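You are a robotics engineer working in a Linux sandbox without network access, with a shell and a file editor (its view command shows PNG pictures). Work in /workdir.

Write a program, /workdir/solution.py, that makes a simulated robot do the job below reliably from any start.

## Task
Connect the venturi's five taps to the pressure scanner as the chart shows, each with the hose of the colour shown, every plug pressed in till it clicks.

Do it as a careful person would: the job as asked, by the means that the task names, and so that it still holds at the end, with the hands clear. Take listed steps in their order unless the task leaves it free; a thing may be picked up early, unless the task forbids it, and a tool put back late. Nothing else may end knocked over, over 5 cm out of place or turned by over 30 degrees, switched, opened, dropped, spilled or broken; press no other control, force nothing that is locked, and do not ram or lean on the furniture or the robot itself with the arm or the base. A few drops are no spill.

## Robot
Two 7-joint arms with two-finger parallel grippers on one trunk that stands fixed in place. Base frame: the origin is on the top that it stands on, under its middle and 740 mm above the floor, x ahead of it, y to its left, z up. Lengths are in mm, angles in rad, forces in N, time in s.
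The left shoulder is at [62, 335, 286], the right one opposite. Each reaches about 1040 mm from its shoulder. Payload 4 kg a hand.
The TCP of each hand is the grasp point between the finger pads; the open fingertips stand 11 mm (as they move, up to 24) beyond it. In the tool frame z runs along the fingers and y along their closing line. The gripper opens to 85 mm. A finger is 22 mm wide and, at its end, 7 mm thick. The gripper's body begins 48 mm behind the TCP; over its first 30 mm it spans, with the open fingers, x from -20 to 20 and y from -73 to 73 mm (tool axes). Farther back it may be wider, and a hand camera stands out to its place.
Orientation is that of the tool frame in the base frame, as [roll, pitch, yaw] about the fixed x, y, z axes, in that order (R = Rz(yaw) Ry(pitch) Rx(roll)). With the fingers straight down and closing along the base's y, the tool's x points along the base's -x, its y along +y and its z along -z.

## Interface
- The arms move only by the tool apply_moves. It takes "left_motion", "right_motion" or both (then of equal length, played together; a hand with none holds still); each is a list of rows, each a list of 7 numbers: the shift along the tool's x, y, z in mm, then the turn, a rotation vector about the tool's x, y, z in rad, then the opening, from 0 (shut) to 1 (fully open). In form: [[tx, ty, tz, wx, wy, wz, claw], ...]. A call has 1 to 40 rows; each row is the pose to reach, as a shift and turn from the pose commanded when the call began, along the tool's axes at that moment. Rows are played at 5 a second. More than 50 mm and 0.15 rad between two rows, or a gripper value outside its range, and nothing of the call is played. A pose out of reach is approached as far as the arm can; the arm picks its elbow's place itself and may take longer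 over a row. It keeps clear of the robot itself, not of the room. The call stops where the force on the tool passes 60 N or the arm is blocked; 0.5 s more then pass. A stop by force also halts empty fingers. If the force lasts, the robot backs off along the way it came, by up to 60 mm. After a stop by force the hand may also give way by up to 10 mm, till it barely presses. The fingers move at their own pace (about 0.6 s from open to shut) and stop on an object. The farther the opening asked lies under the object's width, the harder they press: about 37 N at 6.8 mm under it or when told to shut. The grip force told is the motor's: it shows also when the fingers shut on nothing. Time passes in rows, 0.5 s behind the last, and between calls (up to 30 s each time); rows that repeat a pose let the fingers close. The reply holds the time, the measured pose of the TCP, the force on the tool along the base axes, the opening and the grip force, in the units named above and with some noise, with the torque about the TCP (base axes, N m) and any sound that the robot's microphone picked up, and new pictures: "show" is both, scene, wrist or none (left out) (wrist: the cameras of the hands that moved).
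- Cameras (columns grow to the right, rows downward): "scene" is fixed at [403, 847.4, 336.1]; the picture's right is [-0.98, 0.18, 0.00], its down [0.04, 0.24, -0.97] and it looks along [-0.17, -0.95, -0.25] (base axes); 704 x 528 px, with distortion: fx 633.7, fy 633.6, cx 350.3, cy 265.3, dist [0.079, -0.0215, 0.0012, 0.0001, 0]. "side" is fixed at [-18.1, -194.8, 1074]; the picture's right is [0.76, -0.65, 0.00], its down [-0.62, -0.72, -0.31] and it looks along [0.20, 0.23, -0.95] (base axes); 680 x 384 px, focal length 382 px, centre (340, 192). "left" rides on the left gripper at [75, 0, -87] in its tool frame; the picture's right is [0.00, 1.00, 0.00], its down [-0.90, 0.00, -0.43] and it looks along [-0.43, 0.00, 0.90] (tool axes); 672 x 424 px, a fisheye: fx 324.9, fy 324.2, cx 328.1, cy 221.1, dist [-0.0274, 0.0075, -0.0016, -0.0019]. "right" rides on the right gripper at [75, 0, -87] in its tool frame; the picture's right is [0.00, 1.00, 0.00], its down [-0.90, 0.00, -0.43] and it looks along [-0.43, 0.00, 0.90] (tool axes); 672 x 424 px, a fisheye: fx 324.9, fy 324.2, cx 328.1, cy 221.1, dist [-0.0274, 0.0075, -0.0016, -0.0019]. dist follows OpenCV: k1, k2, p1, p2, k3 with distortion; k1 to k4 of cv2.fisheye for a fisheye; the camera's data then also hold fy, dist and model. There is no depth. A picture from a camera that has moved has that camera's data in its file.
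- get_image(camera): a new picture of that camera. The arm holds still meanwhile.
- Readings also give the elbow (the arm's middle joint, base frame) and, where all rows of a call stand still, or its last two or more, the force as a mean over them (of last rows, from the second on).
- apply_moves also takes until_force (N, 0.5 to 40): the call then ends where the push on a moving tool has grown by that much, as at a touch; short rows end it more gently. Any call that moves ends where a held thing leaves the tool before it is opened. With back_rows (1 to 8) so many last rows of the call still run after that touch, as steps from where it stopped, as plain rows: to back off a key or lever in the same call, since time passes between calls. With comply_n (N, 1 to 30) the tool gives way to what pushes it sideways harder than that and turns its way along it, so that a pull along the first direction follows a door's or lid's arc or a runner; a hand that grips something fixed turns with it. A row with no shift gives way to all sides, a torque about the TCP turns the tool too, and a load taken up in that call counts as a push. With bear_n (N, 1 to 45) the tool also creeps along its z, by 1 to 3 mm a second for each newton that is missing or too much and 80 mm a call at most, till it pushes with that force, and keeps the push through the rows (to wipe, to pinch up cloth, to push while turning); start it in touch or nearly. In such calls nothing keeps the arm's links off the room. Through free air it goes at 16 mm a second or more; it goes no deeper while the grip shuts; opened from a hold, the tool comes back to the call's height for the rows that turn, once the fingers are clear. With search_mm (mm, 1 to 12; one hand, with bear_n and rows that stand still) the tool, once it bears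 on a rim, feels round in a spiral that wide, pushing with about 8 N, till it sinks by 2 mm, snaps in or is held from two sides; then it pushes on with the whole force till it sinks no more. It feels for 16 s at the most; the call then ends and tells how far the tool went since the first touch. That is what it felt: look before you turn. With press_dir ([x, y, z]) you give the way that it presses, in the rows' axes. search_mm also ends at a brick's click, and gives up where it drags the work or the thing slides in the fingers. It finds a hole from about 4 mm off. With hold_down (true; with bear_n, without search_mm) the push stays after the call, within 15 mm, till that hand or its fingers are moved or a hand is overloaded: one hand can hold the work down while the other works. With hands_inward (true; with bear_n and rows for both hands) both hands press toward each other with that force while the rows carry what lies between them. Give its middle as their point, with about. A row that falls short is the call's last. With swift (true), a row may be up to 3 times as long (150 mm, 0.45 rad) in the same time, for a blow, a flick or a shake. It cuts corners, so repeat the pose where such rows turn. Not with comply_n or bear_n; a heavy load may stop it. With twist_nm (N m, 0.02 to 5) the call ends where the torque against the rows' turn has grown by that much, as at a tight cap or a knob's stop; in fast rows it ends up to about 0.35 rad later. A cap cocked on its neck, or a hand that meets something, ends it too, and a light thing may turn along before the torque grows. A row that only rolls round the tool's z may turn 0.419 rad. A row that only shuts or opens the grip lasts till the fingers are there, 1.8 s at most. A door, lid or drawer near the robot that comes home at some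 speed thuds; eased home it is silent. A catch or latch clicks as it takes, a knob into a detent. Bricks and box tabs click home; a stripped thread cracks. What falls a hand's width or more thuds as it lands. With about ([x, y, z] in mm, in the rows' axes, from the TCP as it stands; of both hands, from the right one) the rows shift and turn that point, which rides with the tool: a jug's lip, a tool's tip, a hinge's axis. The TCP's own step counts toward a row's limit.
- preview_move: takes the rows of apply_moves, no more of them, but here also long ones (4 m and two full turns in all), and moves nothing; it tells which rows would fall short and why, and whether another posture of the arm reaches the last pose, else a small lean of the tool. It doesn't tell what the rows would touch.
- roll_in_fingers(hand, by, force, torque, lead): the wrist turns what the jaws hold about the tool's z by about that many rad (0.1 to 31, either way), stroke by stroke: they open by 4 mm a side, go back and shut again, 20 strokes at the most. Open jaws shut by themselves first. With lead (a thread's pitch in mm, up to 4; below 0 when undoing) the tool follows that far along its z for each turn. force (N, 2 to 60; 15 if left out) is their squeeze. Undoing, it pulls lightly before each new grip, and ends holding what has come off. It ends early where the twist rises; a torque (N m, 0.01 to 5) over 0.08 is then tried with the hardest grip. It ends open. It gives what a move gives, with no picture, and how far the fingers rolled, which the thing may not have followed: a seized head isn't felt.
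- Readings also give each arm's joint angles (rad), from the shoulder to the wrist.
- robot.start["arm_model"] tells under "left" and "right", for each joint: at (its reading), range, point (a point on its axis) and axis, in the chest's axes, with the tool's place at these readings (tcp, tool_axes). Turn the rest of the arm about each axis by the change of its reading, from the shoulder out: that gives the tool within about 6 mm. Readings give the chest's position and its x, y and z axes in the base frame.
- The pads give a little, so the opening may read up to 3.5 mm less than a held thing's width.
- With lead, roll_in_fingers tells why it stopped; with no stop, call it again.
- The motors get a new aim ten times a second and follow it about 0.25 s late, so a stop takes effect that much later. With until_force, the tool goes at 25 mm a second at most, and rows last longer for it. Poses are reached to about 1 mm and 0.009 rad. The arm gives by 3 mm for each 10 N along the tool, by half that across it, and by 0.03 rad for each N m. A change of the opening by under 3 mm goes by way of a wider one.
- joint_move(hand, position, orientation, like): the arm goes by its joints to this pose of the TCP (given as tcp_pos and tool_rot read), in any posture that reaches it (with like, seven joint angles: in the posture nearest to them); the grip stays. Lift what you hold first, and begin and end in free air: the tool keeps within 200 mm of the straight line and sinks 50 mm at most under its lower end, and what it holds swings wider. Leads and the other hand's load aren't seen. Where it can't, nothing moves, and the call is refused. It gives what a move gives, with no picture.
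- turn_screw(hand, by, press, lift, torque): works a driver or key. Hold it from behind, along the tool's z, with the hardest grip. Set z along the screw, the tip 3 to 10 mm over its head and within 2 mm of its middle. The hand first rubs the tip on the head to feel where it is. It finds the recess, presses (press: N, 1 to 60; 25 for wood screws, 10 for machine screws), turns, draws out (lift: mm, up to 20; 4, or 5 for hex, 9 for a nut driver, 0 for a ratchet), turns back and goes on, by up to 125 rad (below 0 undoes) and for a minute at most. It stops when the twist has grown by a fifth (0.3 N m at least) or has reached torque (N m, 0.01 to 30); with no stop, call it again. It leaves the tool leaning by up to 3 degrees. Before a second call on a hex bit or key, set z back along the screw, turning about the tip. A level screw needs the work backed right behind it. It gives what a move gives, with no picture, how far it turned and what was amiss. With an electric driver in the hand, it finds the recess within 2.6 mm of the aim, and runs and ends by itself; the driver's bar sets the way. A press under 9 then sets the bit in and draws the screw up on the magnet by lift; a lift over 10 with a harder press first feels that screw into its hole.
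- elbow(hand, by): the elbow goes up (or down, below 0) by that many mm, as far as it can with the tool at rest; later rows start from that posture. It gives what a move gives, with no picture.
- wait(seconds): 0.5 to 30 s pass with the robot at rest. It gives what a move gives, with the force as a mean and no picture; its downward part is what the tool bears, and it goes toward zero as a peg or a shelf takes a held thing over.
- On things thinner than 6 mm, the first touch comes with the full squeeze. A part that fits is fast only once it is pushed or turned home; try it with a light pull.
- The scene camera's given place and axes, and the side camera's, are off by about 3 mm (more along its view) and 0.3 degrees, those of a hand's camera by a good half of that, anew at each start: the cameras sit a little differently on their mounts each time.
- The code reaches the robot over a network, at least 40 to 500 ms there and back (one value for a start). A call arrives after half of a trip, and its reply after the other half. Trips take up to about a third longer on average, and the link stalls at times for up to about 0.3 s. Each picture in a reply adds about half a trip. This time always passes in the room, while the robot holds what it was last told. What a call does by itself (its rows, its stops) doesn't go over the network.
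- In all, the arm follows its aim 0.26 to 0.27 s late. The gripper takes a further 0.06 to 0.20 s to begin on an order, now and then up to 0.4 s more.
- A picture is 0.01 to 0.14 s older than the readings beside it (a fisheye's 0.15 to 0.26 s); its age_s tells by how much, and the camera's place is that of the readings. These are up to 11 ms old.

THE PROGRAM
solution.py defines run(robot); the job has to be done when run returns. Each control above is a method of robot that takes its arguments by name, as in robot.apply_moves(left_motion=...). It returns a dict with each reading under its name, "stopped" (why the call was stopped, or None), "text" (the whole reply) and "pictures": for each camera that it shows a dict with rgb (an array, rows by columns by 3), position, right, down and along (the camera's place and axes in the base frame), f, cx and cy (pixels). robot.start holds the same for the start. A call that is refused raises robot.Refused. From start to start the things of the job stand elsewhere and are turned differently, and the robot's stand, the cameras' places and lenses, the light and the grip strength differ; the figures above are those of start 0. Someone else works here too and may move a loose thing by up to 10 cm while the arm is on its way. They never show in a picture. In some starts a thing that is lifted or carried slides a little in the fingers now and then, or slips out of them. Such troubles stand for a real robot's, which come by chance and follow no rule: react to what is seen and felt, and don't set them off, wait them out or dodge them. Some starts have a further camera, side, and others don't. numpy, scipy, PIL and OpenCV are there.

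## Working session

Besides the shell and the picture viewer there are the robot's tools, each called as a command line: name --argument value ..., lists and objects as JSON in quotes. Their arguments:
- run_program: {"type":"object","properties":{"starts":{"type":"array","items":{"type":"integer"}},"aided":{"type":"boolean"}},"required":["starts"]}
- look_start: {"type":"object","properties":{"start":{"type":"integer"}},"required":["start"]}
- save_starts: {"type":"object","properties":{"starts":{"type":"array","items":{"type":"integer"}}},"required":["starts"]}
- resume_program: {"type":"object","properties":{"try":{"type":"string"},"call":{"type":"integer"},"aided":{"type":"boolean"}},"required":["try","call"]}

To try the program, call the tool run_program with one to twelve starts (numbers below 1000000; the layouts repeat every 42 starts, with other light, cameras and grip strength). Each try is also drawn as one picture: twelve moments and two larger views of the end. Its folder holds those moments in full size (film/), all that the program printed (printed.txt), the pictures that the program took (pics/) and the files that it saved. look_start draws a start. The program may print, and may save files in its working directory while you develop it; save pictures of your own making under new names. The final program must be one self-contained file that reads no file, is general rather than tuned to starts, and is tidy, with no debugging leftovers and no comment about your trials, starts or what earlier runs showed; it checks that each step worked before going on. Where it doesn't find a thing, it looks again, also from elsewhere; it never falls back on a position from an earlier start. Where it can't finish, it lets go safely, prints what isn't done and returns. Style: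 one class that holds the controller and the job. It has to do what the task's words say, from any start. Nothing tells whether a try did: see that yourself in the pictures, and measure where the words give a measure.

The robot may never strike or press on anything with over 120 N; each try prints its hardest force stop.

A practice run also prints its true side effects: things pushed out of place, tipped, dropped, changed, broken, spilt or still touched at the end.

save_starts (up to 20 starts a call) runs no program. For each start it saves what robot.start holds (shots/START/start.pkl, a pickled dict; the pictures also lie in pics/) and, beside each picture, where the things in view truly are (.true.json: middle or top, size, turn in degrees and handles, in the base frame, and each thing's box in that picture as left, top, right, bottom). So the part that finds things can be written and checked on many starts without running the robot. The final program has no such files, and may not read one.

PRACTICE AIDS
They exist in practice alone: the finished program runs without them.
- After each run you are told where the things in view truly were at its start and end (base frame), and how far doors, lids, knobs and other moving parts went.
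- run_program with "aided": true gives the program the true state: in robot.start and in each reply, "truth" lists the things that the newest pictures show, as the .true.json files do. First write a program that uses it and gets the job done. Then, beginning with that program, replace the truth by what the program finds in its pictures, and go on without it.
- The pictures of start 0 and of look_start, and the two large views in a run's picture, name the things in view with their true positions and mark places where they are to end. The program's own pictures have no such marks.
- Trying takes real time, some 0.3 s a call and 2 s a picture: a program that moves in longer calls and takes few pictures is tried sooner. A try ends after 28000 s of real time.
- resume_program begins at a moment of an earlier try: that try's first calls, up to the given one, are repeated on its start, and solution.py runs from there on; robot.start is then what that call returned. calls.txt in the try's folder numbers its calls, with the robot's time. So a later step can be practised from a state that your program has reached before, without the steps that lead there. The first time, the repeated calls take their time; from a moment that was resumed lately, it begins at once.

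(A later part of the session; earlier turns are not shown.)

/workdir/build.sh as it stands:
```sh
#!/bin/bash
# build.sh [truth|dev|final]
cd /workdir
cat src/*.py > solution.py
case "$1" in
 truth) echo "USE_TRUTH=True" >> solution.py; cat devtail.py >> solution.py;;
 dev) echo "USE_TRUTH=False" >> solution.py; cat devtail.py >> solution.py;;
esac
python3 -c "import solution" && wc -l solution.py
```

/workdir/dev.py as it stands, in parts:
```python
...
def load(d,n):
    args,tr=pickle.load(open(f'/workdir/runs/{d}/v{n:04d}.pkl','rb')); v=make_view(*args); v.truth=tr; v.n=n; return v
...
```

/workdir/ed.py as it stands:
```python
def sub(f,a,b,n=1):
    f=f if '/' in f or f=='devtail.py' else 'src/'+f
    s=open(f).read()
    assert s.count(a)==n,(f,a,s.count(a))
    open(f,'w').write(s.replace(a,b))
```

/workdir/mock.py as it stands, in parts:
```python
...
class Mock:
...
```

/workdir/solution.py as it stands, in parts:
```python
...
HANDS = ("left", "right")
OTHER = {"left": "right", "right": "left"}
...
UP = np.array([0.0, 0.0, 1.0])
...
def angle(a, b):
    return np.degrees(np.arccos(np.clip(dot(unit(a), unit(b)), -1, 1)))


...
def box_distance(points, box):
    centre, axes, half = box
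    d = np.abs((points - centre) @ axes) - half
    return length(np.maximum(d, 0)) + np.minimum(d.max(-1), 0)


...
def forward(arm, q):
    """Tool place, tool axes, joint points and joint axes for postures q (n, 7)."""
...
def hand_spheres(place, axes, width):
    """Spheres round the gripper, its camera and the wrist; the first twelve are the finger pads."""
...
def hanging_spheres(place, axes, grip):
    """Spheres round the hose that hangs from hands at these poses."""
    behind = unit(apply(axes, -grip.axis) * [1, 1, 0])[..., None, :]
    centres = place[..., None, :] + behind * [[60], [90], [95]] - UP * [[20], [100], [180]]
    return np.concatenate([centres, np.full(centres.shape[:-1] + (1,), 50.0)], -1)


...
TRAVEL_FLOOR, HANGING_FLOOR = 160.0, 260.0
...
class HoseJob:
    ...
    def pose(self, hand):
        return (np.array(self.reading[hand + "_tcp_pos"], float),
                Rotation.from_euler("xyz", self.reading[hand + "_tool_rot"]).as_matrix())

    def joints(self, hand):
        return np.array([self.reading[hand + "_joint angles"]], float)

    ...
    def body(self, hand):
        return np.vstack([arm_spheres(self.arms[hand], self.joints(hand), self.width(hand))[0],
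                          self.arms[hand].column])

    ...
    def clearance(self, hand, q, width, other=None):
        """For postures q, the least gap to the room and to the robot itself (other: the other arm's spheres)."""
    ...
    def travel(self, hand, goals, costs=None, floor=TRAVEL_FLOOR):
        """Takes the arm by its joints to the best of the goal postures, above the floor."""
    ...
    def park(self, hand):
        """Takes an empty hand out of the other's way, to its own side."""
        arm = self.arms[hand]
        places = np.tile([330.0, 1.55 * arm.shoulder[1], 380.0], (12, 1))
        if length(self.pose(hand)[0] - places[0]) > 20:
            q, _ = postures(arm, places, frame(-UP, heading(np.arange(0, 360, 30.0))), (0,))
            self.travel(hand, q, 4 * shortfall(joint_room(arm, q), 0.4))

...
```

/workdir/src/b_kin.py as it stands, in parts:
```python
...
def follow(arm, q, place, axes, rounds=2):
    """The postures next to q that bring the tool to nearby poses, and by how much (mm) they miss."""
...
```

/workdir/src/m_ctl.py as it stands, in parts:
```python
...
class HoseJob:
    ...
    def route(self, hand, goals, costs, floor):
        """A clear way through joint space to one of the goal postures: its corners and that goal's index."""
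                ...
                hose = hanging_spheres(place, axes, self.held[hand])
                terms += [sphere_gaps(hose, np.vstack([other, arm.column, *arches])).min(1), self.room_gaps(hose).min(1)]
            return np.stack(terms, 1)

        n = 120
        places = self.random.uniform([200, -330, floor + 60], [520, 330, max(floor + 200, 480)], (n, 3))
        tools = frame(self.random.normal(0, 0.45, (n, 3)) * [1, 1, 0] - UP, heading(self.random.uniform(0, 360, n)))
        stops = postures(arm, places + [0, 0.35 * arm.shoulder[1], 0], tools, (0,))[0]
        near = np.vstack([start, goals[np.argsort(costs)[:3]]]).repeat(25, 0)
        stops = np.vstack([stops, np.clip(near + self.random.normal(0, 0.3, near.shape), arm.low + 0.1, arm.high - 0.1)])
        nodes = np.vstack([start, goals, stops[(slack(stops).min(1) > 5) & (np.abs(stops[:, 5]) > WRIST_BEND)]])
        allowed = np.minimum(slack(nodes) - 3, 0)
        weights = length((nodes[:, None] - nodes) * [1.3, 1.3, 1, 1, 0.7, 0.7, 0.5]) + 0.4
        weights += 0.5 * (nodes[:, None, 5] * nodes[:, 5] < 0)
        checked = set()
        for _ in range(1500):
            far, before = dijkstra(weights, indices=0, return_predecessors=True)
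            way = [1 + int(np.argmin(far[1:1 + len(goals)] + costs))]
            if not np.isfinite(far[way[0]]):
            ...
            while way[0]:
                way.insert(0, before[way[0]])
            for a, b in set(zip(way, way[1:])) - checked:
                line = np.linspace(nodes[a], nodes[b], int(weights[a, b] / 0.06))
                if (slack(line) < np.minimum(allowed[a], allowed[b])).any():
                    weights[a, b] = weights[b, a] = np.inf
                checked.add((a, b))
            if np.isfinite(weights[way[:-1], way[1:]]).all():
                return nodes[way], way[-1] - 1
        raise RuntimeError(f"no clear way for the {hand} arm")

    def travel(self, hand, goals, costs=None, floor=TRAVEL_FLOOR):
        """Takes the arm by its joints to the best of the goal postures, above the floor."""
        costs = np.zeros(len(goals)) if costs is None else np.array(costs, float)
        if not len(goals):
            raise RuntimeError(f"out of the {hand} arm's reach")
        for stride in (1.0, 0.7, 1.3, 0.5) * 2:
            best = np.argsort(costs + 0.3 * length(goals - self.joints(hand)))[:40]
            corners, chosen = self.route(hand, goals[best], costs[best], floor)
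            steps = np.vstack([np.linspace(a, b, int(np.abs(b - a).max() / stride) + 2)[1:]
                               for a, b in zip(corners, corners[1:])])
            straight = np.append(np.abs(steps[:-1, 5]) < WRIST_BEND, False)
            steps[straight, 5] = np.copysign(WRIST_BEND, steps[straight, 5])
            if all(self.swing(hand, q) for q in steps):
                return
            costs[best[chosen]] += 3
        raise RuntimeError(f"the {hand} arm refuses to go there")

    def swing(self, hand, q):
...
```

```bash
cd /workdir && cat src/e_grip.py src/f_see.py devtail.py
```

```text
# ---------------------------------------------------------------- plugs and grips
# A plug is a Record with the centre of its coloured body and its axis, which points to its tip.
# A grip is the same, in the tool's frame.

BODY_HALF, BODY_RADIUS, TUBE_RADIUS = 13.0, 8.0, 3.5
PICK_SLANT, AIR_SLANT = 42.0, 36.0
CARRY_HEIGHT = 180.0


def into_tool(plug, pose):
    return Record(centre=(plug.centre - pose[0]) @ pose[1], axis=plug.axis @ pose[1])


def out_of_tool(grip, pose):
    return Record(centre=pose[0] + pose[1] @ grip.centre, axis=pose[1] @ grip.axis)


def is_lying(plug):
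    return abs(plug.axis[2]) < 0.7


def seated_plug(socket):
    """A plug that stands in a socket, with what a hand needs to know to take it."""
    return Record(centre=socket + BODY_HALF * UP, axis=-UP, index=0, opening=32.0, cost=0.0)


def planned_grip(slant, lying):
    """The grip with the fingers at this angle to the plug, on the body's rear; a lying plug is held at their corner."""
    s, c = np.sin(np.radians(slant)), np.cos(np.radians(slant))
    axis, under = np.array([s, 0, c]), np.sign(s) * np.array([-c, 0, s])
    corners = np.array([[11.0, 0, 24], [-11.0, 0, 24]])
    along = (corners @ axis).max() + 6 - BODY_HALF if abs(slant) < 55 else (corners @ axis).mean()
    depth = (corners @ under).max() + 1 - BODY_RADIUS if lying else (corners @ under).min() + 2
    return Record(centre=along * axis + depth * under, axis=axis)


def grip_is_good(grip):
    """Whether a plug that is held like this can be pressed home without the fingers landing first."""
    proud = grip.centre @ grip.axis + BODY_HALF - np.array([11, 0, 24]) @ grip.axis
    line = grip.centre + np.outer(np.arange(-12.5, 13), grip.axis)
    held = ((np.abs(line[:, 0]) < 11) & (line[:, 2] < 24)).sum()
    slant = np.degrees(np.arctan2(grip.axis[0], grip.axis[2]))
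    return 24 < slant < 55 and proud > 1.5 and held > 5


def by_tube(grip):
    """Whether the fingers are on the tube, some way from the plug."""
    return abs(grip.centre[0]) > 25


def holding_pose(centre, axis, lean, grip):
    """The tool pose that holds a plug there with this grip, the wrist leaning out of the plug's axis toward lean."""
    axes = frame(axis, lean) @ frame(grip.axis, -UP).T
    return centre - axes @ grip.centre, axes


def snag_cost(leans, socket, other):
    """The cost of leaning so far toward the hose's other socket that the hose can catch behind a knuckle."""
    return 40 * shortfall(angle(heading(leans), other - socket), 200 - 0.68 * length(other - socket))


def plug_spheres(plug):
    return np.array([[*plug.centre + s * plug.axis, r] for s, r in ((21, 4), (7, 9), (0, 9), (-7, 9), (-18, 4))])


def arch_spheres(tap, port):
    """Spheres along the arch that a connected hose makes."""
    t = np.linspace(0, np.pi, 15)[:, None]
    rise = 0.35 * np.sqrt(max(220 ** 2 - length(port - tap) ** 2, 0))
    return np.c_[(tap + port + (tap - port) * np.cos(t)) / 2 + (36 + rise * np.sin(t)) * UP, np.full(15, 4.0)]


def hanging_offset(grip):
    """About where the free plug hangs, in the frame of an upright tool with this grip."""
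    beyond = length(grip.centre[:2]) * by_tube(grip)
    return np.array([(0.3 * beyond - 95) * np.sign(grip.axis[0]), 0, 195 - 35 * grip.axis[2] - 0.9 * beyond])


def hanging_spheres(place, axes, grip):
    """Spheres round the hose that hangs from hands at these poses."""
    behind = unit(apply(axes, -grip.axis) * [1, 1, 0])[..., None, :]
    centres = place[..., None, :] + behind * [[60], [90], [95]] - UP * [[20], [100], [180]]
    return np.concatenate([centres, np.full(centres.shape[:-1] + (1,), 50.0)], -1)


def standoff(pose, distance):
    """Where a hand waits before it takes a hanging plug."""
    place, axes = pose
    return place + distance * (unit(axes[..., 0] * [1, 1, 0]) + 0.3 * UP), axes


# ---------------------------------------------------------------- finding plugs in pictures

# Half of a plug's outline. Columns: along the axis, aside, toward the camera (if the rear face shows, if the front
# face shows), rounding, outward aside, outward along, and whether the inside is brass.
HALF_OUTLINE = np.array(
    [(s, 7.75, 0.5, 0.5, 0, 1, 0, 0) for s in (-8, -3, 2, 6, 8, 9.5, 11)]
    + [(11.8, 4.3, 4.9, -4.9, 1.2, 0.1, 1, 0), (11.8, 5.7, 3.2, -3.2, 1.2, 0.25, 0.97, 0),
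       (11.8, 6.5, 1.2, -1.2, 1.2, 0.75, 0.65, 0), (-10.8, 4.6, -2.7, 2.7, 2.2, 0.3, -0.95, 0),
       (-10.8, 4.9, -1, 1, 2.2, 0.8, -0.6, 0)]
    + [(13, a, 6.7, 2.6, 0, 0, 1 - 2 * brass, brass) for a in (0.6, 1.8) for brass in (0, 1)]
    + [(-13, a, 3.4, 5.9, 0, 0, 2 * brass - 1, brass) for a in (0.8, 2.2) for brass in (0, 1)]
    + [(s, 2.95, 0, 0, 0, 1, 0, 1) for s in (17.5, 19, 20.5, 22)]
    + [(22.9, 0.5, 0, 0, 2.4, 0.1, 1, 1), (22.8, 0.6, 0, 0, 2.4, 0.45, 0.9, 1), (22.6, 0.6, 0, 0, 2.4, 0.8, 0.6, 1),
       (-16.5, 3.6, 0, 0, 0, 1, 0, 1)])
OUTLINE = np.vstack([HALF_OUTLINE, HALF_OUTLINE * [1, -1, 1, 1, 1, -1, 1, 1]])
BRASS = (0.75, 0.56, 0.18)
WHITE_BLOOM = 0.65  # pixels


def ramp(value, low, high):
    return np.clip((value - low) / (high - low), 0, 1).astype(np.float32)


def likeness_to(rgb, hue):
    """How much each pixel has this hue, from 0 to 1."""
    if np.ptp(hue) == 0:
        return ramp(saturation(rgb), 0.22, 0.1) * ramp(rgb[..., 1], 25, 60)
    chroma = (rgb - rgb.mean(-1, keepdims=True)) / (rgb.max(-1, keepdims=True) + 10)
    wanted = (hue - np.mean(hue)) / max(hue)
    return ramp((chroma @ unit(wanted) - 1.5 * length(across(chroma, unit(wanted)))) / length(wanted), 0.2, 0.65)


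def tinted(view, colour, from_above=False):
    """The view with layers: red, green, blue, the likeness to the hose's colour and the likeness to brass.

    From above, white counts only where it is brighter than its surroundings. A white body seems larger by its bloom.
    """
    layers = np.dstack([view.rgb, likeness_to(view.rgb, HUES[colour]), likeness_to(view.rgb, BRASS)])
    if colour == "white" and from_above:
        blue = view.rgb[..., 2].clip(0, 255)
        layers[..., 3] *= ramp(blue / (cv2.medianBlur(blue.astype(np.uint8), 121) + 1.0), 1.06, 1.2)
    return Record(**vars(view), layers=layers, bloom=WHITE_BLOOM * (colour == "white") * (1 - OUTLINE[:, 7]))


def outline(view, centres, axes):
    """Pixels on the outlines of plugs, and the steps in the picture that lead 1 mm outward from them."""
    centre, axis = centres[:, None], axes[:, None]
    sight = unit(view.place - centre)
    side = unit(np.cross(axis, sight))
    along, aside, from_rear, from_front, rounding, out_aside, out_along = OUTLINE.T[:7, :, None]
    toward = np.where(dot(sight, axis)[..., None] < 0, from_rear, from_front)
    outward = out_aside * side + out_along * unit(across(axis, sight))
    points = centre + along * axis + aside * side + toward * np.cross(side, axis) + rounding * outward
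    pixels = project(view, points)
    return pixels, project(view, points + outward) - pixels


def edge_evidence(view, pixels, steps):
    """How much each outline pixel looks like the edge of the plug's body or of its brass, judged a step each way."""
    inner, outer = sample(view.layers, pixels - steps), sample(view.layers, pixels + steps)
    inside, outside = (np.where(OUTLINE[:, 7], x[..., 4], x[..., 3]) for x in (inner, outer))
    change = inner[..., :3] - outer[..., :3]
    contrast = (length(change) + 2 * np.ptp(change, axis=-1)) / (length(inner[..., :3] + outer[..., :3]) + 60)
    return inside * (1 - 0.5 * outside) * contrast / (contrast + 0.08)


def hose_behind(view, centre, axis):
    """1 if the hose leaves a plug at its rear and not at its tip, -1 if it is the other way round."""
    aside = np.outer(np.arange(-6, 7), unit(np.cross(axis, view.place - centre)))
    rear, tip = (sample(view.layers, project(view, centre + s * axis + aside))[:, 3].max() for s in (-31, 31))
    return rear - tip


def refine_plug(view, plug, prior):
    """Moves a plug till its outline lies on the edges in the picture.

    The prior is a plug with basis (two directions across its axis, then the axis, as rows) and spread (in mm along
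    these three, then in rad toward the first two).
    """
    def posed(x):
        tilts = turn(np.cross(prior.axis, x[:, 3:] @ prior.basis[:2]))
        return prior.centre + x[:, :3] @ prior.basis, apply(tilts, prior.axis)

    tilt = unit(across(plug.axis, prior.axis)) * np.radians(angle(plug.axis, prior.axis))
    x = np.r_[prior.basis @ (plug.centre - prior.centre), prior.basis[:2] @ tilt]
    shares = np.linspace(-1, 1, 25)[:, None]
    for reach in (3.0, 2.2, 1.5, 1.0, 0.7, 0.7):
        pixels, steps = outline(view, *posed(x + 1e-3 * np.eye(6, 5, -1)))
        normals, scale = unit(steps[0]), length(steps[0]).mean()
        offsets = shares * max(reach * scale, 1.5)
        line = pixels[0] + offsets[..., None] * normals
        evidence = edge_evidence(view, line, normals * max(0.7 * scale, 1.5))
        change = sample(view.rgb, line + 0.8 * normals) - sample(view.rgb, line - 0.8 * normals)
        strength = (length(change) + 2 * np.ptp(change, axis=-1)) ** 2 * ndimage.maximum_filter1d(evidence, 7, 0)
        best = (strength ** 0.3 * evidence * (1 - 0.5 * shares ** 2)).argmax(0)
        peak = strength ** 2 * (np.abs(offsets - offsets[best, 0]) < 1.5) + 1e-9
        misses = (peak * offsets).sum(0) / peak.sum(0) - view.bloom
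        rows = dot(pixels[1:] - pixels[0], normals).T / 1e-3
        step = np.zeros(5)
        for _ in range(4):
            trust = 3 * evidence.max(0) ** 2 / (1 + ((misses - rows @ step) / reach) ** 2)
            step = np.linalg.solve((rows.T * trust) @ rows + np.diag(prior.spread ** -2.0),
                                   rows.T @ (trust * misses) - x / prior.spread ** 2)
        x = x + step
    centre, axis = (part[0] for part in posed(x[None]))
    return Record(centre=centre, axis=axis, score=evidence[12].mean() + 0.1 * hose_behind(view, centre, axis))


def prior_for(plug, across_first, spread):
    return Record(centre=plug.centre, axis=plug.axis, basis=frame(plug.axis, across_first).T, spread=np.array(spread))


def likely_plugs(view, centres, axes, count):
    """Of all centres, each with all axes, the few that look most like a plug and lie apart."""
    centres = centres[sample(cv2.blur(view.layers[..., 3], (5, 5)), project(view, centres)) > 0.45]
    if not len(centres):
        return []
    centres, axes = centres.repeat(len(axes), 0), np.tile(axes, (len(centres), 1))
    line = centres[:, None] + np.array([-8, 8, -17, 19, 22])[:, None] * axes[:, None]
    spine = sample(view.layers[..., 3:], project(view, line))
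    keep = np.argsort(-spine[:, :2, 0].min(1) * (0.5 + spine[:, 2:, 1].sum(1)))[:6000]
    centres, axes = centres[keep], axes[keep]
    pixels, steps = outline(view, centres, axes)
    scores = edge_evidence(view, pixels, 2 * steps).mean(1)
    found = []
    while len(found) < count and scores.max() > 0:
        k = scores.argmax()
        found.append(Record(centre=centres[k], axis=axes[k]))
        scores[(length(centres - centres[k]) < 12) & (axes @ axes[k] > 0)] = 0
    return found


def best_plug(plugs, least=0.42):
    return max((p for p in plugs if p.score > least), key=lambda p: p.score, default=None)


def lying_plugs(view, colour):
    """The hose's plugs that are seen lying on the bench."""
    view = tinted(view, colour, from_above=True)
    grid = level_grid(np.arange(-100, 720, 2.5), np.arange(-520, 520, 2.5), BODY_RADIUS).reshape(-1, 3)
    grid = grid[(sample(view.open, project(view, grid)) == 1) & (angle(view.place - grid, UP) < 45)]
    guesses = likely_plugs(view, grid, heading(np.arange(0, 360, 12.0)), 6)
    plugs = [refine_plug(view, g, prior_for(g, UP, [0.5, 5, 5, 0.02, 0.3])) for g in guesses]
    found = []
    while len(found) < 2 and best_plug(plugs):
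        found.append(best_plug(plugs))
        plugs = [p for p in plugs if length(p.centre - found[-1].centre) > 15]
    return found


def tube_pieces(view, colour, plug):
    """Pieces of the tube, 10 mm apart, traced from a plug that lies on the bench; each is given like a plug."""
    likeness = tinted(view, colour, from_above=True).layers[..., 3]
    place, way, pieces = plug.centre - 22 * plug.axis, bearing(-plug.axis), []
    for _ in range(7):
        ways = way + np.arange(-35, 36, 5.0)
        ahead = place - (BODY_RADIUS - TUBE_RADIUS) * UP + np.arange(4, 21, 2)[:, None, None] * heading(ways)
        scores = sample(likeness, project(view, ahead)).mean(0)
        if scores.max() < 0.3:
            break
        way = np.average(ways, weights=scores ** 8)
        pieces.append(Record(centre=place + 5 * heading(way), axis=-heading(way)))
        place = place + 10 * heading(way)
    return pieces[2:]


def vacancy(view, colour, socket):
    """Above zero as far as a socket looks empty, below zero as far as a plug of this colour seems to stand in it."""
    span = np.arange(-30, 31) * 0.5
    bore = socket_likeness(view, level_grid(socket[0] + span, socket[1] + span, socket[2]), 0.5)[27:34, 27:34].max()
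    body = socket + level_grid([6, 11, 16, 21], [-5.5, 0, 5.5], 0) @ frame((view.place - socket) * [1, 1, 0], UP).T
    coloured = likeness_to(sample(view.rgb, project(view, body)), HUES[colour]).mean()
    return bore - (0.16 if colour == "white" else 0.08 + 0.2 * coloured)


def plug_near(view, colour, plug):
    """A closer fit of a plug that lies about where it was seen."""
    view = tinted(view, colour, from_above=True)
    span = np.arange(-16, 17, 2.0)
    centres = level_grid(span, span, 0).reshape(-1, 3) + plug.centre
    axes = apply(turn(np.outer(np.arange(-0.4, 0.41, 0.1), UP)), plug.axis)
    return best_plug(refine_plug(view, g, prior_for(g, UP, [1, 5, 5, 0.03, 0.3]))
                     for g in likely_plugs(view, centres, axes, 1))


def hanging_plug(view, colour, guess, reach):
    """The plug that hangs from the other hand, within reach (mm) of the guess."""
    def can_hang(centres):
        below = view.tools[OTHER[view.hand]][0] - centres
        return (length(below) < 270) & (below[..., 2] > 70)

    view, eye = tinted(view, colour), view.place
    sight, distance = frame(guess.centre - eye, UP), length(guess.centre - eye)
    span = np.arange(-reach, reach + 1, 2.5)
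    depths = np.exp(np.arange(-reach, reach + 1, 0.06 * distance) / distance)
    centres = eye + (depths[:, None, None, None] * level_grid(span, span, distance)).reshape(-1, 3) @ sight.T
    axes = unit(guess.axis + np.outer([-0.3, -0.15, 0, 0.15, 0.3], sight[:, 1]))
    guesses = likely_plugs(view, np.vstack([guess.centre, centres[can_hang(centres)]]), axes, 5)
    plugs = [refine_plug(view, g, prior_for(g, sight[:, 2], [30, 10, 10, 0.2, 0.3])) for g in guesses]
    return best_plug((p for p in plugs if can_hang(p.centre)), 0.42 if colour == "white" else 0.53)


def held_plug(view, colour, guess):
    """The grip that a hand has on its plug, seen by its own camera."""
    view, pose = tinted(view, colour), view.tools[view.hand]
    expected, sideways = out_of_tool(guess, pose), pose[1][:, 1]
    span = np.arange(-15, 16, 1.5)
    centres = expected.centre + level_grid(span, span, 0).reshape(-1, 3) @ frame(sideways, expected.axis).T
    axes = apply(turn(np.outer(np.arange(-0.4, 0.41, 0.1), sideways)), expected.axis)
    prior = prior_for(expected, sideways, [0.7, 5, 8, 0.02, 0.3])
    plug = best_plug(refine_plug(view, g, prior) for g in [expected] + likely_plugs(view, centres, axes, 1))
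    return plug and Record(**vars(into_tool(plug, pose)), score=plug.score)


def clutter(view, middle):
    """Points of the bench top round the middle on which something lies."""
    span = np.arange(-100, 101)
    grid = level_grid(middle[0] + span, middle[1] + span, middle[2])
    pixels = project(view, grid)
    rgb, seen = sample(view.rgb, pixels), sample(view.open, pixels) == 1
    relative = cv2.GaussianBlur(rgb / np.median(rgb[seen], 0), (0, 0), 1)
    return grid[seen & ((np.ptp(relative, axis=-1) > 0.25) | (relative[..., 2] > 1.2))]


def handholds(view, colour, plug):
    """Where the hose can be taken at a plug that lies on the bench: the plug itself, then pieces of the tube.

    Each comes with the opening with which the fingers fit between it and its neighbours, and with a cost.
    """
    neighbours, found = clutter(view, plug.centre - 40 * plug.axis), []
    for index, part in enumerate([plug] + tube_pieces(view, colour, plug)):
        local = (neighbours - part.centre) @ frame(UP, part.axis)
        beside = np.abs(local[(local[:, 0] > (-14 if index else -24)) & (local[:, 0] < 14), 1])
        free = beside[beside > (9.5 if index else 12.5)].min(initial=50.0)
        cost = 25 * shortfall(free - 8, 20) + 30 * shortfall(plug.score, 0.75) + (3 + 0.5 * index if index else 0)
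        found.append(Record(centre=part.centre, axis=part.axis, plug=plug, index=index, cost=cost,
                            opening=np.clip(2 * (free - 11), 25, 30 if index else 40)))
    return found


# ======== DEV
import pickle, sys, time, traceback
np.set_printoptions(precision=2, suppress=True, linewidth=200)
def true_plugs(truth, colour):
    hose = [t for t in truth if t['name'] == colour + ' pressure hose']
    out = []
    for t in truth:
        if t['name'] == colour + ' hose plug' and not any(length(p.raw - t['centre']) < 5 for p in out):
            c = np.array(t['centre'], float)
            if not hose: continue
            k = np.array(hose[0]['corners'], float); k = k[np.abs(length(k - c) - 26).argmin()]
            a = unit(c - k)
            out.append(Record(centre=c - 6 * a, axis=a, raw=c, d=length(k - c), tilt=t.get('tilt'), yaw=t.get('yaw')))
    return out
def nearest_true(views, colour, centre, reach):
    ps = [p for p in true_plugs(sum((v.truth for v in views), []), colour) if length(p.centre - centre) < reach]
    return min(ps, key=lambda p: length(p.centre - centre), default=None)
def fmt(x):
    if isinstance(x, Record): return '{' + ' '.join(f'{k}={fmt(v)}' for k, v in vars(x).items() if k not in ('rgb','open','given','tools','dist','focal','truth','above','start','depth','place','axes','cache','plug') and not (k=='centre' and hasattr(x,'rgb'))) + '}'
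    if isinstance(x, dict): return '{' + ' '.join(f'{k}:{fmt(v)}' for k, v in x.items()) + '}'
    if isinstance(x, (list, tuple)): return '[' + ' '.join(map(fmt, x)) + ']'
    if isinstance(x, (float, np.floating)): return f'{x:.2f}'
    return str(x).replace('\n', '')
def traced(name, f, method):
    def g(*a, **k):
        t = time.process_time()
        if method and name in ('pick', 'take_other_end', 'plug_in', 'press_in', 'withdraw', 'set_down', 'leave_plug', 'check_plugs', 'plugged_sockets', 'let_go'): print('>>', name, fmt(a[1:]))
        r = f(*a, **k)
        if r is not None or not method: print('  =', name, fmt(a[method:])[:260], '->', fmt(r)[:500], f'({time.process_time() - t:.1f}s)')
        if not method and SAVE:
            strip = lambda x: ('view', x.n) if hasattr(x, 'rgb') else [strip(y) for y in x] if isinstance(x, list) else x
            with open('vision.pkl', 'ab') as o: pickle.dump((name, [strip(x) for x in a], r), o)
        return r
    return g
for _n in ('lying_plugs', 'plug_near', 'hanging_plug', 'held_plug', 'read_chart', 'find_rows', 'adjust_rows'):
    if _n in globals(): globals()[_n] = traced(_n, globals()[_n], 0)
for _n in ('pick', 'take_other_end', 'plug_in', 'press_in', 'withdraw', 'set_down', 'leave_plug', 'check_plugs', 'plugged_sockets', 'let_go', 'plan_pick', 'plan_meeting', 'plan_carry', 'choose_order', 'height_of'):
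    if hasattr(HoseJob, _n): setattr(HoseJob, _n, traced(_n, getattr(HoseJob, _n), 1))
_call, _make_view = HoseJob.call, make_view
def call(self, name, **kw):
    if self.reading['clock'] - self.robot.start['clock'] > SIM_CAP or time.time() - T0 > REAL_CAP: raise SystemError('cap')
    try: r = _call(self, name, **kw)
    except self.robot.Refused as e:
        print('REFUSED', name, e, *([self.joints(kw['hand'])[0].tolist(), np.round(kw['like'], 3).tolist(), self.joints(OTHER[kw['hand']])[0].tolist(), kw['hand']] if 'like' in kw else [])); raise
    R = self.reading
    hs = [h for h in HANDS if h + '_motion' in kw or kw.get('hand') == h]
    extra = [l[:200] for l in R['text'].split('\n') if l and not l.startswith(('left_', 'right_', 'chest', 'clock', 'truth', 'left joints', 'right joints', 'stopped'))]
    self.count = getattr(self, 'count', 0) + 1
    print(f"#{self.count} {R['clock']:.0f}s", name[:5], *[f"{h[0]} {self.pose(h)[0].round(1)} F{np.round(R[h + '_force'])} w{R[h + '_grip_width']:.1f}" + (f" q{self.joints(h)[0]}" if name == 'joint_move' else '') for h in hs], {k: v for k, v in kw.items() if k in ('until_force', 'bear_n')} or '', 'STOP ' + r[:160] if r else '', extra or '')
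    if SAVE:
        with open('state.pkl', 'ab') as o: pickle.dump((self.count, {k: v for k, v in vars(self).items() if k not in ('robot', 'reading', 'arms', 'glide')}, {k: v for k, v in R.items() if k not in ('pictures', 'text')}), o)
    return r
HoseJob.call = call
T0 = time.time()
def look(self, hand):
    reply = self.robot.get_image(camera=hand)
    self.listen(reply)
    self.count = getattr(self, 'count', 0) + 1
    args = (reply["pictures"][hand], hand, self.mount_error[hand], self.white[hand], {h: (*self.pose(h), self.width(h)) for h in HANDS}, self.body(OTHER[hand]))
    v = make_view(*args); v.truth = reply.get('truth', []); v.n = self.count
    if SAVE: pickle.dump((args, v.truth), open(f'v{v.n:04d}.pkl', 'wb'))
    return v
HoseJob.look = look
SAVE = True
SIM_CAP, REAL_CAP = 1250, 3400
def run(robot):
    sys.stdout = open('log.txt', 'w', buffering=1)
    job = HoseJob(robot)
    try: job.run()
    except Exception: traceback.print_exc(file=sys.stdout)
    print('END', job.done, job.latched, job.reading['clock'], round(time.time() - T0))
```

```bash
cd /workdir && cat mock.py t7.py res.py seg.sh br.sh mocks.sh; cat t5.py | head -120; ls runs | tail -15
```

```text
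import pickle,json,numpy as np
from scipy.spatial.transform import Rotation
class Mock:
    class Refused(Exception): pass
    def __init__(s,G,i):
        s.G=G; s.start=pickle.load(open(f'/workdir/shots/{i}/start.pkl','rb')); s.r=dict(s.start)
        T={}
        for c in s.start['pictures']:
            for t in json.load(open(f'/workdir/shots/{i}/pics/000_{c}.true.json'))['things']: T[(t['name'],tuple(t['centre']))]=t
        s.start['truth']=s.r['truth']=list(T.values())
        s.arms={h:G['arm_from_model'](s.start['arm_model'][h],np.array(s.start['chest position']),np.array(s.start['chest axes'])) for h in('left','right')}
    def setq(s,h,q):
        p,R,_,_=s.G['forward'](s.arms[h],q); s.r=dict(s.r); s.r[h+'_joint angles']=list(q[0]); s.r[h+'_tcp_pos']=list(p[0]); s.r[h+'_tool_rot']=list(Rotation.from_matrix(R[0]).as_euler('xyz'))
    def joint_move(s,hand,position,orientation,like):
        s.r['clock']+=1+abs(np.array(like)-s.r[hand+'_joint angles']).max()/0.6; s.setq(hand,np.array([like])); return s.r
    def apply_moves(s,**kw):
        for h in('left','right'):
            if h+'_motion' in kw:
                q=np.array([s.r[h+'_joint angles']]); p,R,_,_=s.G['forward'](s.arms[h],q)
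                for row in kw[h+'_motion']:
                    q,m=s.G['follow'](s.arms[h],q,p[0]+R[0]@row[:3],R[0]@s.G['turn'](row[3:6]),4)
                    if s.G['joint_room'](s.arms[h],q)[0]<0 or m[0]>2: print('MOCK LIMIT',h,q.round(2),m)
                s.setq(h,q); s.r[h+'_grip_width']=max(getattr(s,'minw',{}).get(h,16),85*row[6]); row[6]==1 and getattr(s,'minw',{}).pop(h,0)
        return s.r
    def wait(s,seconds): return s.r
    def get_image(s,camera): return dict(text='',pictures={camera:s.start['pictures'][camera]},truth=s.r['truth'])
import sys,pickle,time
exec(open('solution.py').read())
from mock import *
SAVE=False
m=Mock(globals(),0); j=HoseJob(m); m.start['text']=m.r['text']=''; m.start['stopped']=m.r['stopped']=None
j.boxes=[chart_box(np.array([436.,216,0]),4)]
j.park('left'); arm=j.arms['right']
args=pickle.load(open('runs/011_start0/v0239.pkl','rb'))[0]; place,axes,_=args[4]['right']; elbow=args[5][-20,:3]
q,_=postures(arm,place[None],axes[None],range(-90,91,3))
e=length(forward(arm,q)[2][:,3]-elbow); q=q[e<12]; print(q,e[e<12])
q=j.rehearse('right',q,(np.array([180,215,250.]),axes),8)[0][:,-1]
print(q,j.clearance('right',q,85,j.body('left')))
for k in range(len(q)):
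    m.setq('right',q[k][None]); j.reading=m.r; j.aim['right']=j.pose('right'); t=time.time()
    try: j.view_from('right',np.array([290,-170,440]),[290,-170,0]); print(k,'ok',time.time()-t)
    except RuntimeError as e: print(k,e,time.time()-t)
# res.py RUNDIRNAME CALL 'code' : builds solution.py that restores the job's state and runs code (j = job)
import sys,pickle,base64,os,subprocess,textwrap
d,n,code=sys.argv[1],int(sys.argv[2]),sys.argv[3]
subprocess.run(['./build.sh','dev'])
state={}
if os.path.exists(f'runs/{d}/state.pkl'):
    with open(f'runs/{d}/state.pkl','rb') as f:
        while 1:
            try: k,s,r=pickle.load(f)
            except EOFError: break
            if k<=n: state=s
            elif 'aim2' not in state: state['aim2']=s['aim']
    state['aim']=state.pop('aim2',state['aim'])
state['count']=n
open('solution.py','a').write(f'''
def run(robot):
    sys.stdout = open('log.txt', 'w', buffering=1)
    j = HoseJob(robot)
    vars(j).update(pickle.loads(__import__('base64').b64decode({base64.b64encode(pickle.dumps(state))!r})))
    try:
{textwrap.indent(code,' '*8)}
    except Exception: traceback.print_exc(file=sys.stdout)
    print('END', j.done, j.latched, j.reading['clock'], round(time.time() - T0))
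''')
subprocess.run(['python3','-c','import solution'])
#!/bin/bash
# seg.sh run from to [width]
awk -v a=$2 -v b=$3 '/^#[0-9]+ /{n=substr($1,2)+0} n>=a&&n<=b' runs/$1/log.txt | sed -E 's/STOP stopped in row [0-9]+ \([a-z]+ hand\): the force on the tool changed[^[]*/TOUCH /; s/; the commanded pose is now the measured one//; s/^  = ([a-z_]+) .* -> / = \1 /; s/  +/ /g; s/\([0-9.]+s\)$//' | cut -c1-${4:-200}
#!/bin/bash
# only the hoses with something unusual
for d in "$@"; do ./brief.sh $d | sed -E 's/press\([lr]\)#[0-9]+@[0-9]+s <snap>/P/g; s/leave\([lr]\)#[0-9]+@[0-9]+s//g; s/withdraw\(\)#[0-9]+@[0-9]+s//g; s/  +/ /g; s/Setback: //g; s/!!All five.*//' | awk 'NR==1||/!!|REFUSED|<pop|<thud|\[#|search.*search|let.*let/'; done
#!/bin/bash
cd /workdir; for i in "$@"; do mkdir -p tmp/m$i; done
echo "$@" | tr ' ' '\n' | OMP_NUM_THREADS=1 xargs -P2 -I{} sh -c 'timeout 500 python3 t5.py {} > tmp/m{}/log.txt 2>&1'
for i in "$@"; do ./brief.sh tmp/m$i | sed -E 's/press\([lr]\)#[0-9]+@[0-9]+s//g; s/<snap>//g; s/leave\([lr]\)#[0-9]+@[0-9]+s//g; s/withdraw\(\)#[0-9]+@[0-9]+s//g; s/  +/ /g'; done
import sys
exec(open('solution.py').read())
from mock import *
SAVE=False
i=int(sys.argv[1])
m=Mock(globals(),i); j=HoseJob(m); m.start['text']=m.r['text']=''; m.start['stopped']=m.r['stopped']=None
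c=[t for t in m.start['truth'] if t['name']=='hose chart'][0]
foot=np.array(c['centre'])*[1,1,0]-96.5*heading(c['yaw']+90)
rows=np.array([[205,160,50.7,0],[325,160,49.2,0.]])
read_chart=lambda v:(foot,c['yaw']+90,dict(zip(COLOURS,[(0,1),(1,3),(2,0),(3,4),(4,2)])))
find_rows=lambda v:rows
adjust_rows=lambda v,r:(rows,j.mount_error,np.full(10,5))
scanner_white=lambda v,p:np.ones(3)
clutter=lambda v,m:np.zeros((0,3))
tube_pieces=lambda v,c,p:[Record(centre=p.centre-(47+10*k)*p.axis,axis=p.axis) for k in range(5)]
hanging_plug=lambda v,c,g,r:Record(centre=g.centre,axis=-UP)
held_plug=lambda v,c,g:g
lying_plugs=lambda v,c:[Record(centre=p.centre,axis=p.axis,score=1) for p in true_plugs(v.truth,c)]
plug_near=lambda v,c,p:p
vacancy=lambda *a:-1
_am=m.apply_moves
def am(**k):
    r=dict(_am(**k)); r['text']='heard: snap' if k.get('until_force')==15 else ''; return r
m.apply_moves=am
_grip=j.grip; _grasp=j.grasp; m.minw={}; tube=[0]
def grasp(c,p):
    tube[0]=p.hold.index; _grasp(c,p); tube[0]=0
def grip(h,w):
    if tube[0] and w==0: m.minw[h]=6
    _grip(h,w)
j.grasp=grasp; j.grip=grip
j.run()
012_start6
013_start6
014_start6
015_start0
015_start10
015_start11
015_start12
015_start13
015_start14
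015_start15
015_start2
015_start3
015_start4
015_start5
015_start6
```

```bash
cd /workdir && ./seg.sh 015_start5 226 240 260; echo; ./seg.sh 015_start13 229 242 260; echo; ./seg.sh 015_start15 331 338 260; echo; ./seg.sh 015_start6 365 372 260
```

```text
#226 445s apply l [386.6 -92.5 24.7] F[-0. 0. 0.] w40.3 {'until_force': 8} 
#227 447s apply l [386.6 -92.4 24.6] F[-1. -0. -0.] w16.4 
 = held_plug {centre=[-0.75 0.39 25.15] axis=[ 0.68 -0.01 0.73] score=0.93} 
#229 452s apply l [387.1 -93. 302.8] F[ 0. -1. -0.] w16.4 
>> take_other_end [green left]
 = held_plug {centre=[-0.5 0.37 24.75] axis=[ 0.68 -0.01 0.73] score=0.92} 
 = plan_meeting {cost=1.48 socket={left:[375.05 269.83 48.58] right:[254.85 160.01 50.39]} lean={left:60.00 right:195.00} yaw=144.00 spot=[ 240. -110. 180.]} 
#231 456s joint l [374.1 -40.1 295.3] F[ 0. -0. -0.] w16.4 q[ 0.54 0.58 -1.01 1.49 0.93 1.52 -1.85] 
#232 458s joint l [327.2 -71.6 349.7] F[ 1. 0. -1.] w16.4 q[ 0.53 0.53 -0.84 1.17 0.39 1.59 -1.7 ] 
Setback: no clear way for the right arm
>> withdraw []
#233 461s apply l [327.5 -70.3 381.4] F[ 1. -1. -0.] w16.4 
>> take_other_end [green left]
 = held_plug {centre=[-0.48 0.46 24.6 ] axis=[ 0.68 -0.01 0.73] score=0.93} 
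 = plan_meeting {cost=1.85 socket={left:[375.05 269.83 48.58] right:[254.85 160.01 50.39]} lean={left:60.00 right:195.00} yaw=144.00 spot=[ 330. -140. 180.]} 
#235 464s joint l [ 416.6 -101.3 349.1] F[-1. -1. -1.] w16.4 q[ 0.6 0.72 -0.74 0.81 0.47 1.74 -1.54] 
#236 467s joint r [ 331.5 -310.3 396. ] F[0. 0. 1.] w85.2 q[ 0.33 -0.12 0.09 1.69 0.15 1.56 1.91] 
#237 470s joint r [ 239.5 -186.5 411.9] F[-0. 0. -1.] w85.2 q[ 1.07 -0.25 -0.01 1.77 0.3 1.61 2.16] 
#238 472s joint r [ 252.5 -118.7 326.8] F[1. 1. 1.] w85.2 q[ 1.22 0.04 -0.07 1.87 0.43 1.45 1.45] 
#239 475s joint r [235. -71. 231.6] F[-0. -0. 0.] w85.2 q[ 1.48 0.31 -0.01 1.97 0.56 1.28 0.74] 
 = hanging_plug {centre=[ 351.45 -198.92 171.11] axis=[ 0.13 -0.1 -0.99] score=0.72} 

#229 468s apply l [366.7 -57.2 24.6] F[ 0. 0. -0.] w40.2 {'until_force': 8} 
#230 469s apply l [366.6 -58.3 24.8] F[-0. -0. 1.] w16.2 
 = held_plug {centre=[-0.36 0.14 25.98] axis=[0.7 0.01 0.72] score=0.92} 
#232 474s apply l [366. -57.7 304.1] F[ 0. -1. 0.] w16.2 
>> take_other_end [green left]
 = held_plug {centre=[-0.3 0.19 25.98] axis=[0.7 0.01 0.72] score=0.94} 
 = plan_meeting {cost=1.57 socket={left:[375.09 269.87 48.35] right:[254.93 160.1 50.03]} lean={left:75.00 right:195.00} yaw=144.00 spot=[ 240. -110. 180.]} 
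#234 478s joint l [326.8 -71.2 349.3] F[ 0. -1. -0.] w16.2 q[ 0.47 0.56 -0.97 1.18 0.46 1.6 -1.76] 
Setback: no clear way for the right arm
>> withdraw []
#235 482s apply l [327. -72.2 379.3] F[-0. -1. 1.] w16.2 
>> take_other_end [green left]
 = held_plug {centre=[ 0.45 0.14 24.68] axis=[ 0.75 -0. 0.66] score=0.91} 
 = plan_meeting {cost=1.82 socket={left:[375.09 269.87 48.35] right:[254.93 160.1 50.03]} lean={left:75.00 right:195.00} yaw=144.00 spot=[ 240. -110. 180.]} 
#237 486s joint l [ 334.5 -110.7 351.9] F[-0. 0. -1.] w16.2 q[ 0.6 0.65 -0.91 1.02 0.5 1.68 -1.34] 
Setback: no clear way for the right arm
>> withdraw []
#238 489s apply l [ 334.7 -109.6 379.6] F[ 1. 0. -1.] w16.2 
>> set_down [left]
#239 492s joint l [ 379.3 -180.3 330.4] F[ 1. -1. 0.] w16.2 q[ 1.01 0.77 -0. 0.64 0.01 1.73 -1.27] 
#240 504s apply l [ 318.9 -180. 42.3] F[0. 2. 4.] w16.2 {'until_force': 6} 
#241 506s apply l [ 318.5 -180.1 42.4] F[ 1. -0. -0.] w40.7 
>> withdraw []
#242 510s apply l [ 318.4 -179.8 249.5] F[-0. -0. -0.] w40.7 

#331 688s apply r [200.8 257.8 82.8] F[1. 0. 1.] w30.1 
#332 692s apply r [177.8 219.5 142.6] F[ 1. -0. -1.] w30.1 {'until_force': 5} 
>> withdraw []
#333 695s apply l [338.3 98.5 249.7] F[0. 0. 0.] w29.8 r [177.6 218.5 250.2] F[-0. -0. 0.] w30.1 
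#334 696s apply l [338.4 98.5 249.3] F[-0. -0. 1.] w84.7 r [177.5 218.5 250. ] F[ 0. -1. -0.] w85.1 
Setback: no clear way for the right arm
>> withdraw []
>> pick [green]
#335 700s joint l [406.5 313.6 314.5] F[ 0. -1. 0.] w84.7 q[ 0.14 0.32 -0.02 1.5 0.13 1.63 0.52] 
#336 703s joint l [329.5 511.7 380.3] F[-1. 1. -1.] w84.7 q[-0.51 0.03 0.09 1.6 -0.01 1.52 0.61] 
#337 706s joint r [378.1 -65.2 253.3] F[ 0. 0. -1.] w85.1 q[ 0.53 0.34 -0.52 1.74 0.52 1.19 2.09] 
#338 709s joint r [ 334.8 -191.7 337. ] F[-0. -1. 1.] w85.1 q[ 0.24 0.13 -0.05 1.65 -0.17 1.55 2.43] 

#365 682s apply r [194.1 155.8 81.9] F[-0. 0. -0.] w29.5 
#366 686s apply r [148.9 155.7 141.2] F[-0. -1. 0.] w29.5 {'until_force': 5} 
>> withdraw []
#367 689s apply l [355.8 46.8 251.1] F[-1. -0. -0.] w29.5 r [148.8 155.1 250.2] F[-0. 0. 0.] w29.5 
#368 690s apply l [355.8 46.8 250.9] F[0. 0. 1.] w85.2 r [148.8 155.1 249.9] F[ 1. -0. -0.] w85.2 
>> check_plugs []
>> plugged_sockets []
Setback: no clear way for the right arm
>> withdraw []
All five hoses are connected.
END ['red', 'white', 'yellow', 'green', 'blue'] 10 690.2 1555
```

```bash
cd /workdir && cat > t9.py <<'EOF'
import sys,pickle,time
exec(open('solution.py').read())
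from mock import *
SAVE=False
def restore(d,n,after=False):
    i=int(d.split('start')[1])
    m=Mock(globals(),i); m.start['text']=m.r['text']=''; m.start['stopped']=m.r['stopped']=None
    j=HoseJob(m)
    with open(f'runs/{d}/state.pkl','rb') as f:
        while 1:
            try: k,s,r=pickle.load(f)
            except EOFError: break
            if k<=n: state,R=s,r
    vars(j).update(state); m.r=dict(R,text='',stopped=None); j.reading=m.r; j.aim={h:j.pose(h) for h in HANDS}
    return j,m
def slack(self,hand,q,floor=TRAVEL_FLOOR):
    arm, other, width = self.arms[hand], self.body(OTHER[hand]), self.width(hand)
    if self.held[OTHER[hand]]:
        other = np.vstack([other, hanging_spheres(*self.pose(OTHER[hand]), self.held[OTHER[hand]]) - [0, 0, 0, 25]])
    place, axes, points, _ = forward(arm, q)
    spheres = hand_spheres(place, axes, width)
    terms = [self.clearance(hand, q, width, other) - 20,self.clearance(hand, q, width) - 20,self.clearance(hand, q, width,self.body(OTHER[hand])) - 20, (spheres[..., 2] - spheres[..., 3]).min(1) - floor,
             (box_distance(spheres[..., :3], self.boxes[0]) - spheres[..., 3]).min(1) - 70,
             points[:, 3, 2] - 380, (70 if self.held[hand] else 100) - angle(axes[:, :, 2], -UP)]
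    return np.stack(terms, 1)
if __name__=='__main__':
  for d,n,kind in (('015_start5',232,0),('015_start13',234,0),('015_start13',237,0),('015_start15',334,1),('015_start6',368,1)):
    j,m=restore(d,n); print(d,n,'start',j.pose('right')[0],j.joints('right'),slack(j,'right',j.joints('right')))
    if not kind: g=j.meeting.start['right']; print('  goal',forward(j.arms['right'],g)[0],g,slack(j,'right',g))
    res=[]
    for t in range(6):
        j,m=restore(d,n); j.random=np.random.default_rng(t); t0=time.time(); out=sys.stdout; sys.stdout=open('/dev/null','w'); c0=j.count
        try:
            j.park('right') if kind else j.travel('right',g); r='ok%d'%(j.count-c0)
        except RuntimeError as e: r='FAIL'
        sys.stdout=out; res.append(f'{r} {time.time()-t0:.1f}')
    print('  ',res)
EOF
ls shots | tr '\n' ' '; OMP_NUM_THREADS=1 python3 t9.py
```

```text
0 1 10 11 12 13 14 15 16 17 18 19 2 20 21 22 23 24 25 26 27 3 4 5 6 7 8 9 015_start5 232 start [ 329.9 -512.   380. ] [[-0.42  0.02  0.18  1.6  -0.    1.52  1.66]] [[165.51 165.51 165.51 208.32 435.36 326.35  99.9 ]]
  goal [[145.18 -41.11 231.88]] [[ 1.67  0.38 -0.07  1.86  0.45  1.4   0.58]] [[ -2.6   -2.6   -2.6   57.41 279.24 296.99  64.  ]]
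   ['FAIL 1.2', 'ok6 1.6', 'FAIL 2.8', 'ok7 1.5', 'FAIL 1.7', 'FAIL 4.5']
015_start13 234 start [ 330.1 -511.8  379.8] [[-0.28  0.02  0.33  1.61 -0.01  1.52  2.18]] [[164.26 164.26 164.26 208.33 479.29 326.48  99.93]]
  goal [[145.18 -41.11 231.88]] [[ 1.67  0.38 -0.07  1.86  0.46  1.4   0.58]] [[ -2.6   -2.6   -2.6   57.35 298.41 297.1   64.  ]]
   ['FAIL 1.9', 'ok6 1.3', 'FAIL 3.0', 'ok6 1.3', 'ok6 0.9', 'FAIL 4.8']
015_start13 237 start [ 330.1 -511.8  379.8] [[-0.28  0.02  0.33  1.61 -0.01  1.52  2.18]] [[164.26 164.26 164.26 208.33 479.29 326.48  99.93]]
  goal [[145.18 -41.11 231.88]] [[ 1.67  0.38 -0.07  1.86  0.46  1.4   0.58]] [[ -2.6   -2.6   -2.6   57.35 298.41 297.1   64.  ]]
   ['FAIL 1.9', 'ok6 2.0', 'FAIL 2.2', 'ok6 1.3', 'FAIL 1.8', 'FAIL 5.1']
015_start15 334 start [177.5 218.5 250. ] [[ 0.81  0.53 -1.01  1.82  1.21  0.82  1.76]] [[-14.4   -4.31 -14.4   75.93 200.48 270.64  64.96]]
   ['FAIL 1.1', 'FAIL 3.1', 'ok5 1.1', 'ok5 2.4', 'FAIL 0.9', 'ok13 2.2']
015_start6 368 start [148.8 155.1 249.9] [[ 1.28  0.69 -0.84  1.5   1.03  1.59  0.81]] [[-29.83  18.32 -29.83  74.08 250.96 232.82  63.86]]
   ['FAIL 1.0', 'ok4 0.9', 'ok5 1.0', 'FAIL 1.5', 'FAIL 1.0', 'ok4 0.9']
```

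```bash
cd /workdir && cat > tmp/p.py <<'EOF'
from ed import sub
sub('m_ctl.py','''        near = np.vstack([start, goals[np.argsort(costs)[:3]]]).repeat(25, 0)
        stops = np.vstack([stops, np.clip(near + self.random.normal(0, 0.3, near.shape), arm.low + 0.1, arm.high - 0.1)])
''','''        ends = np.vstack([start, goals[np.argsort(costs)[:3]]]).repeat(20, 0)
        places, tools = forward(arm, ends)[:2]
        shifted = follow(arm, ends, places + self.random.normal([40, 0, 20], 60, places.shape), tools)[0]
        stops = np.vstack([stops, shifted, self.random.normal(ends, 0.3)]).clip(arm.low + 0.1, arm.high - 0.1)
''')
sub('m_ctl.py','''                return nodes[way], way[-1] - 1
        raise RuntimeError(f"no clear way for the {hand} arm")
''','''                return nodes[way], way[-1] - 1
        return None, None
''')
sub('m_ctl.py','''            corners, chosen = self.route(hand, goals[best], costs[best], floor)
''','''            corners, chosen = self.route(hand, goals[best], costs[best], floor)
            if corners is None:
                continue
''')
sub('m_ctl.py','''        raise RuntimeError(f"the {hand} arm refuses to go there")
''','''        raise RuntimeError(f"no clear way for the {hand} arm")
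''')
EOF
PYTHONPATH=. python3 tmp/p.py && ./build.sh dev && OMP_NUM_THREADS=1 python3 t9.py | grep "\['"
```

```text
1607 solution.py
   ['ok5 2.0', 'ok3 15.6', 'ok5 3.0', 'ok7 4.9', 'ok6 8.1', 'ok7 44.0']
   ['ok4 1.8', 'ok3 17.0', 'ok5 3.9', 'ok6 4.9', 'ok6 8.5', 'ok6 4.8']
   ['ok5 2.0', 'ok4 15.0', 'ok5 3.5', 'ok7 3.7', 'ok6 7.2', 'ok10 62.9']
   ['ok10 7.2', 'ok4 15.6', 'ok5 1.4', 'ok5 3.3', 'ok6 7.4', 'ok13 6.9']
   ['ok5 4.8', 'ok4 1.3', 'ok5 2.3', 'ok5 7.1', 'ok5 7.1', 'ok4 1.3']
```

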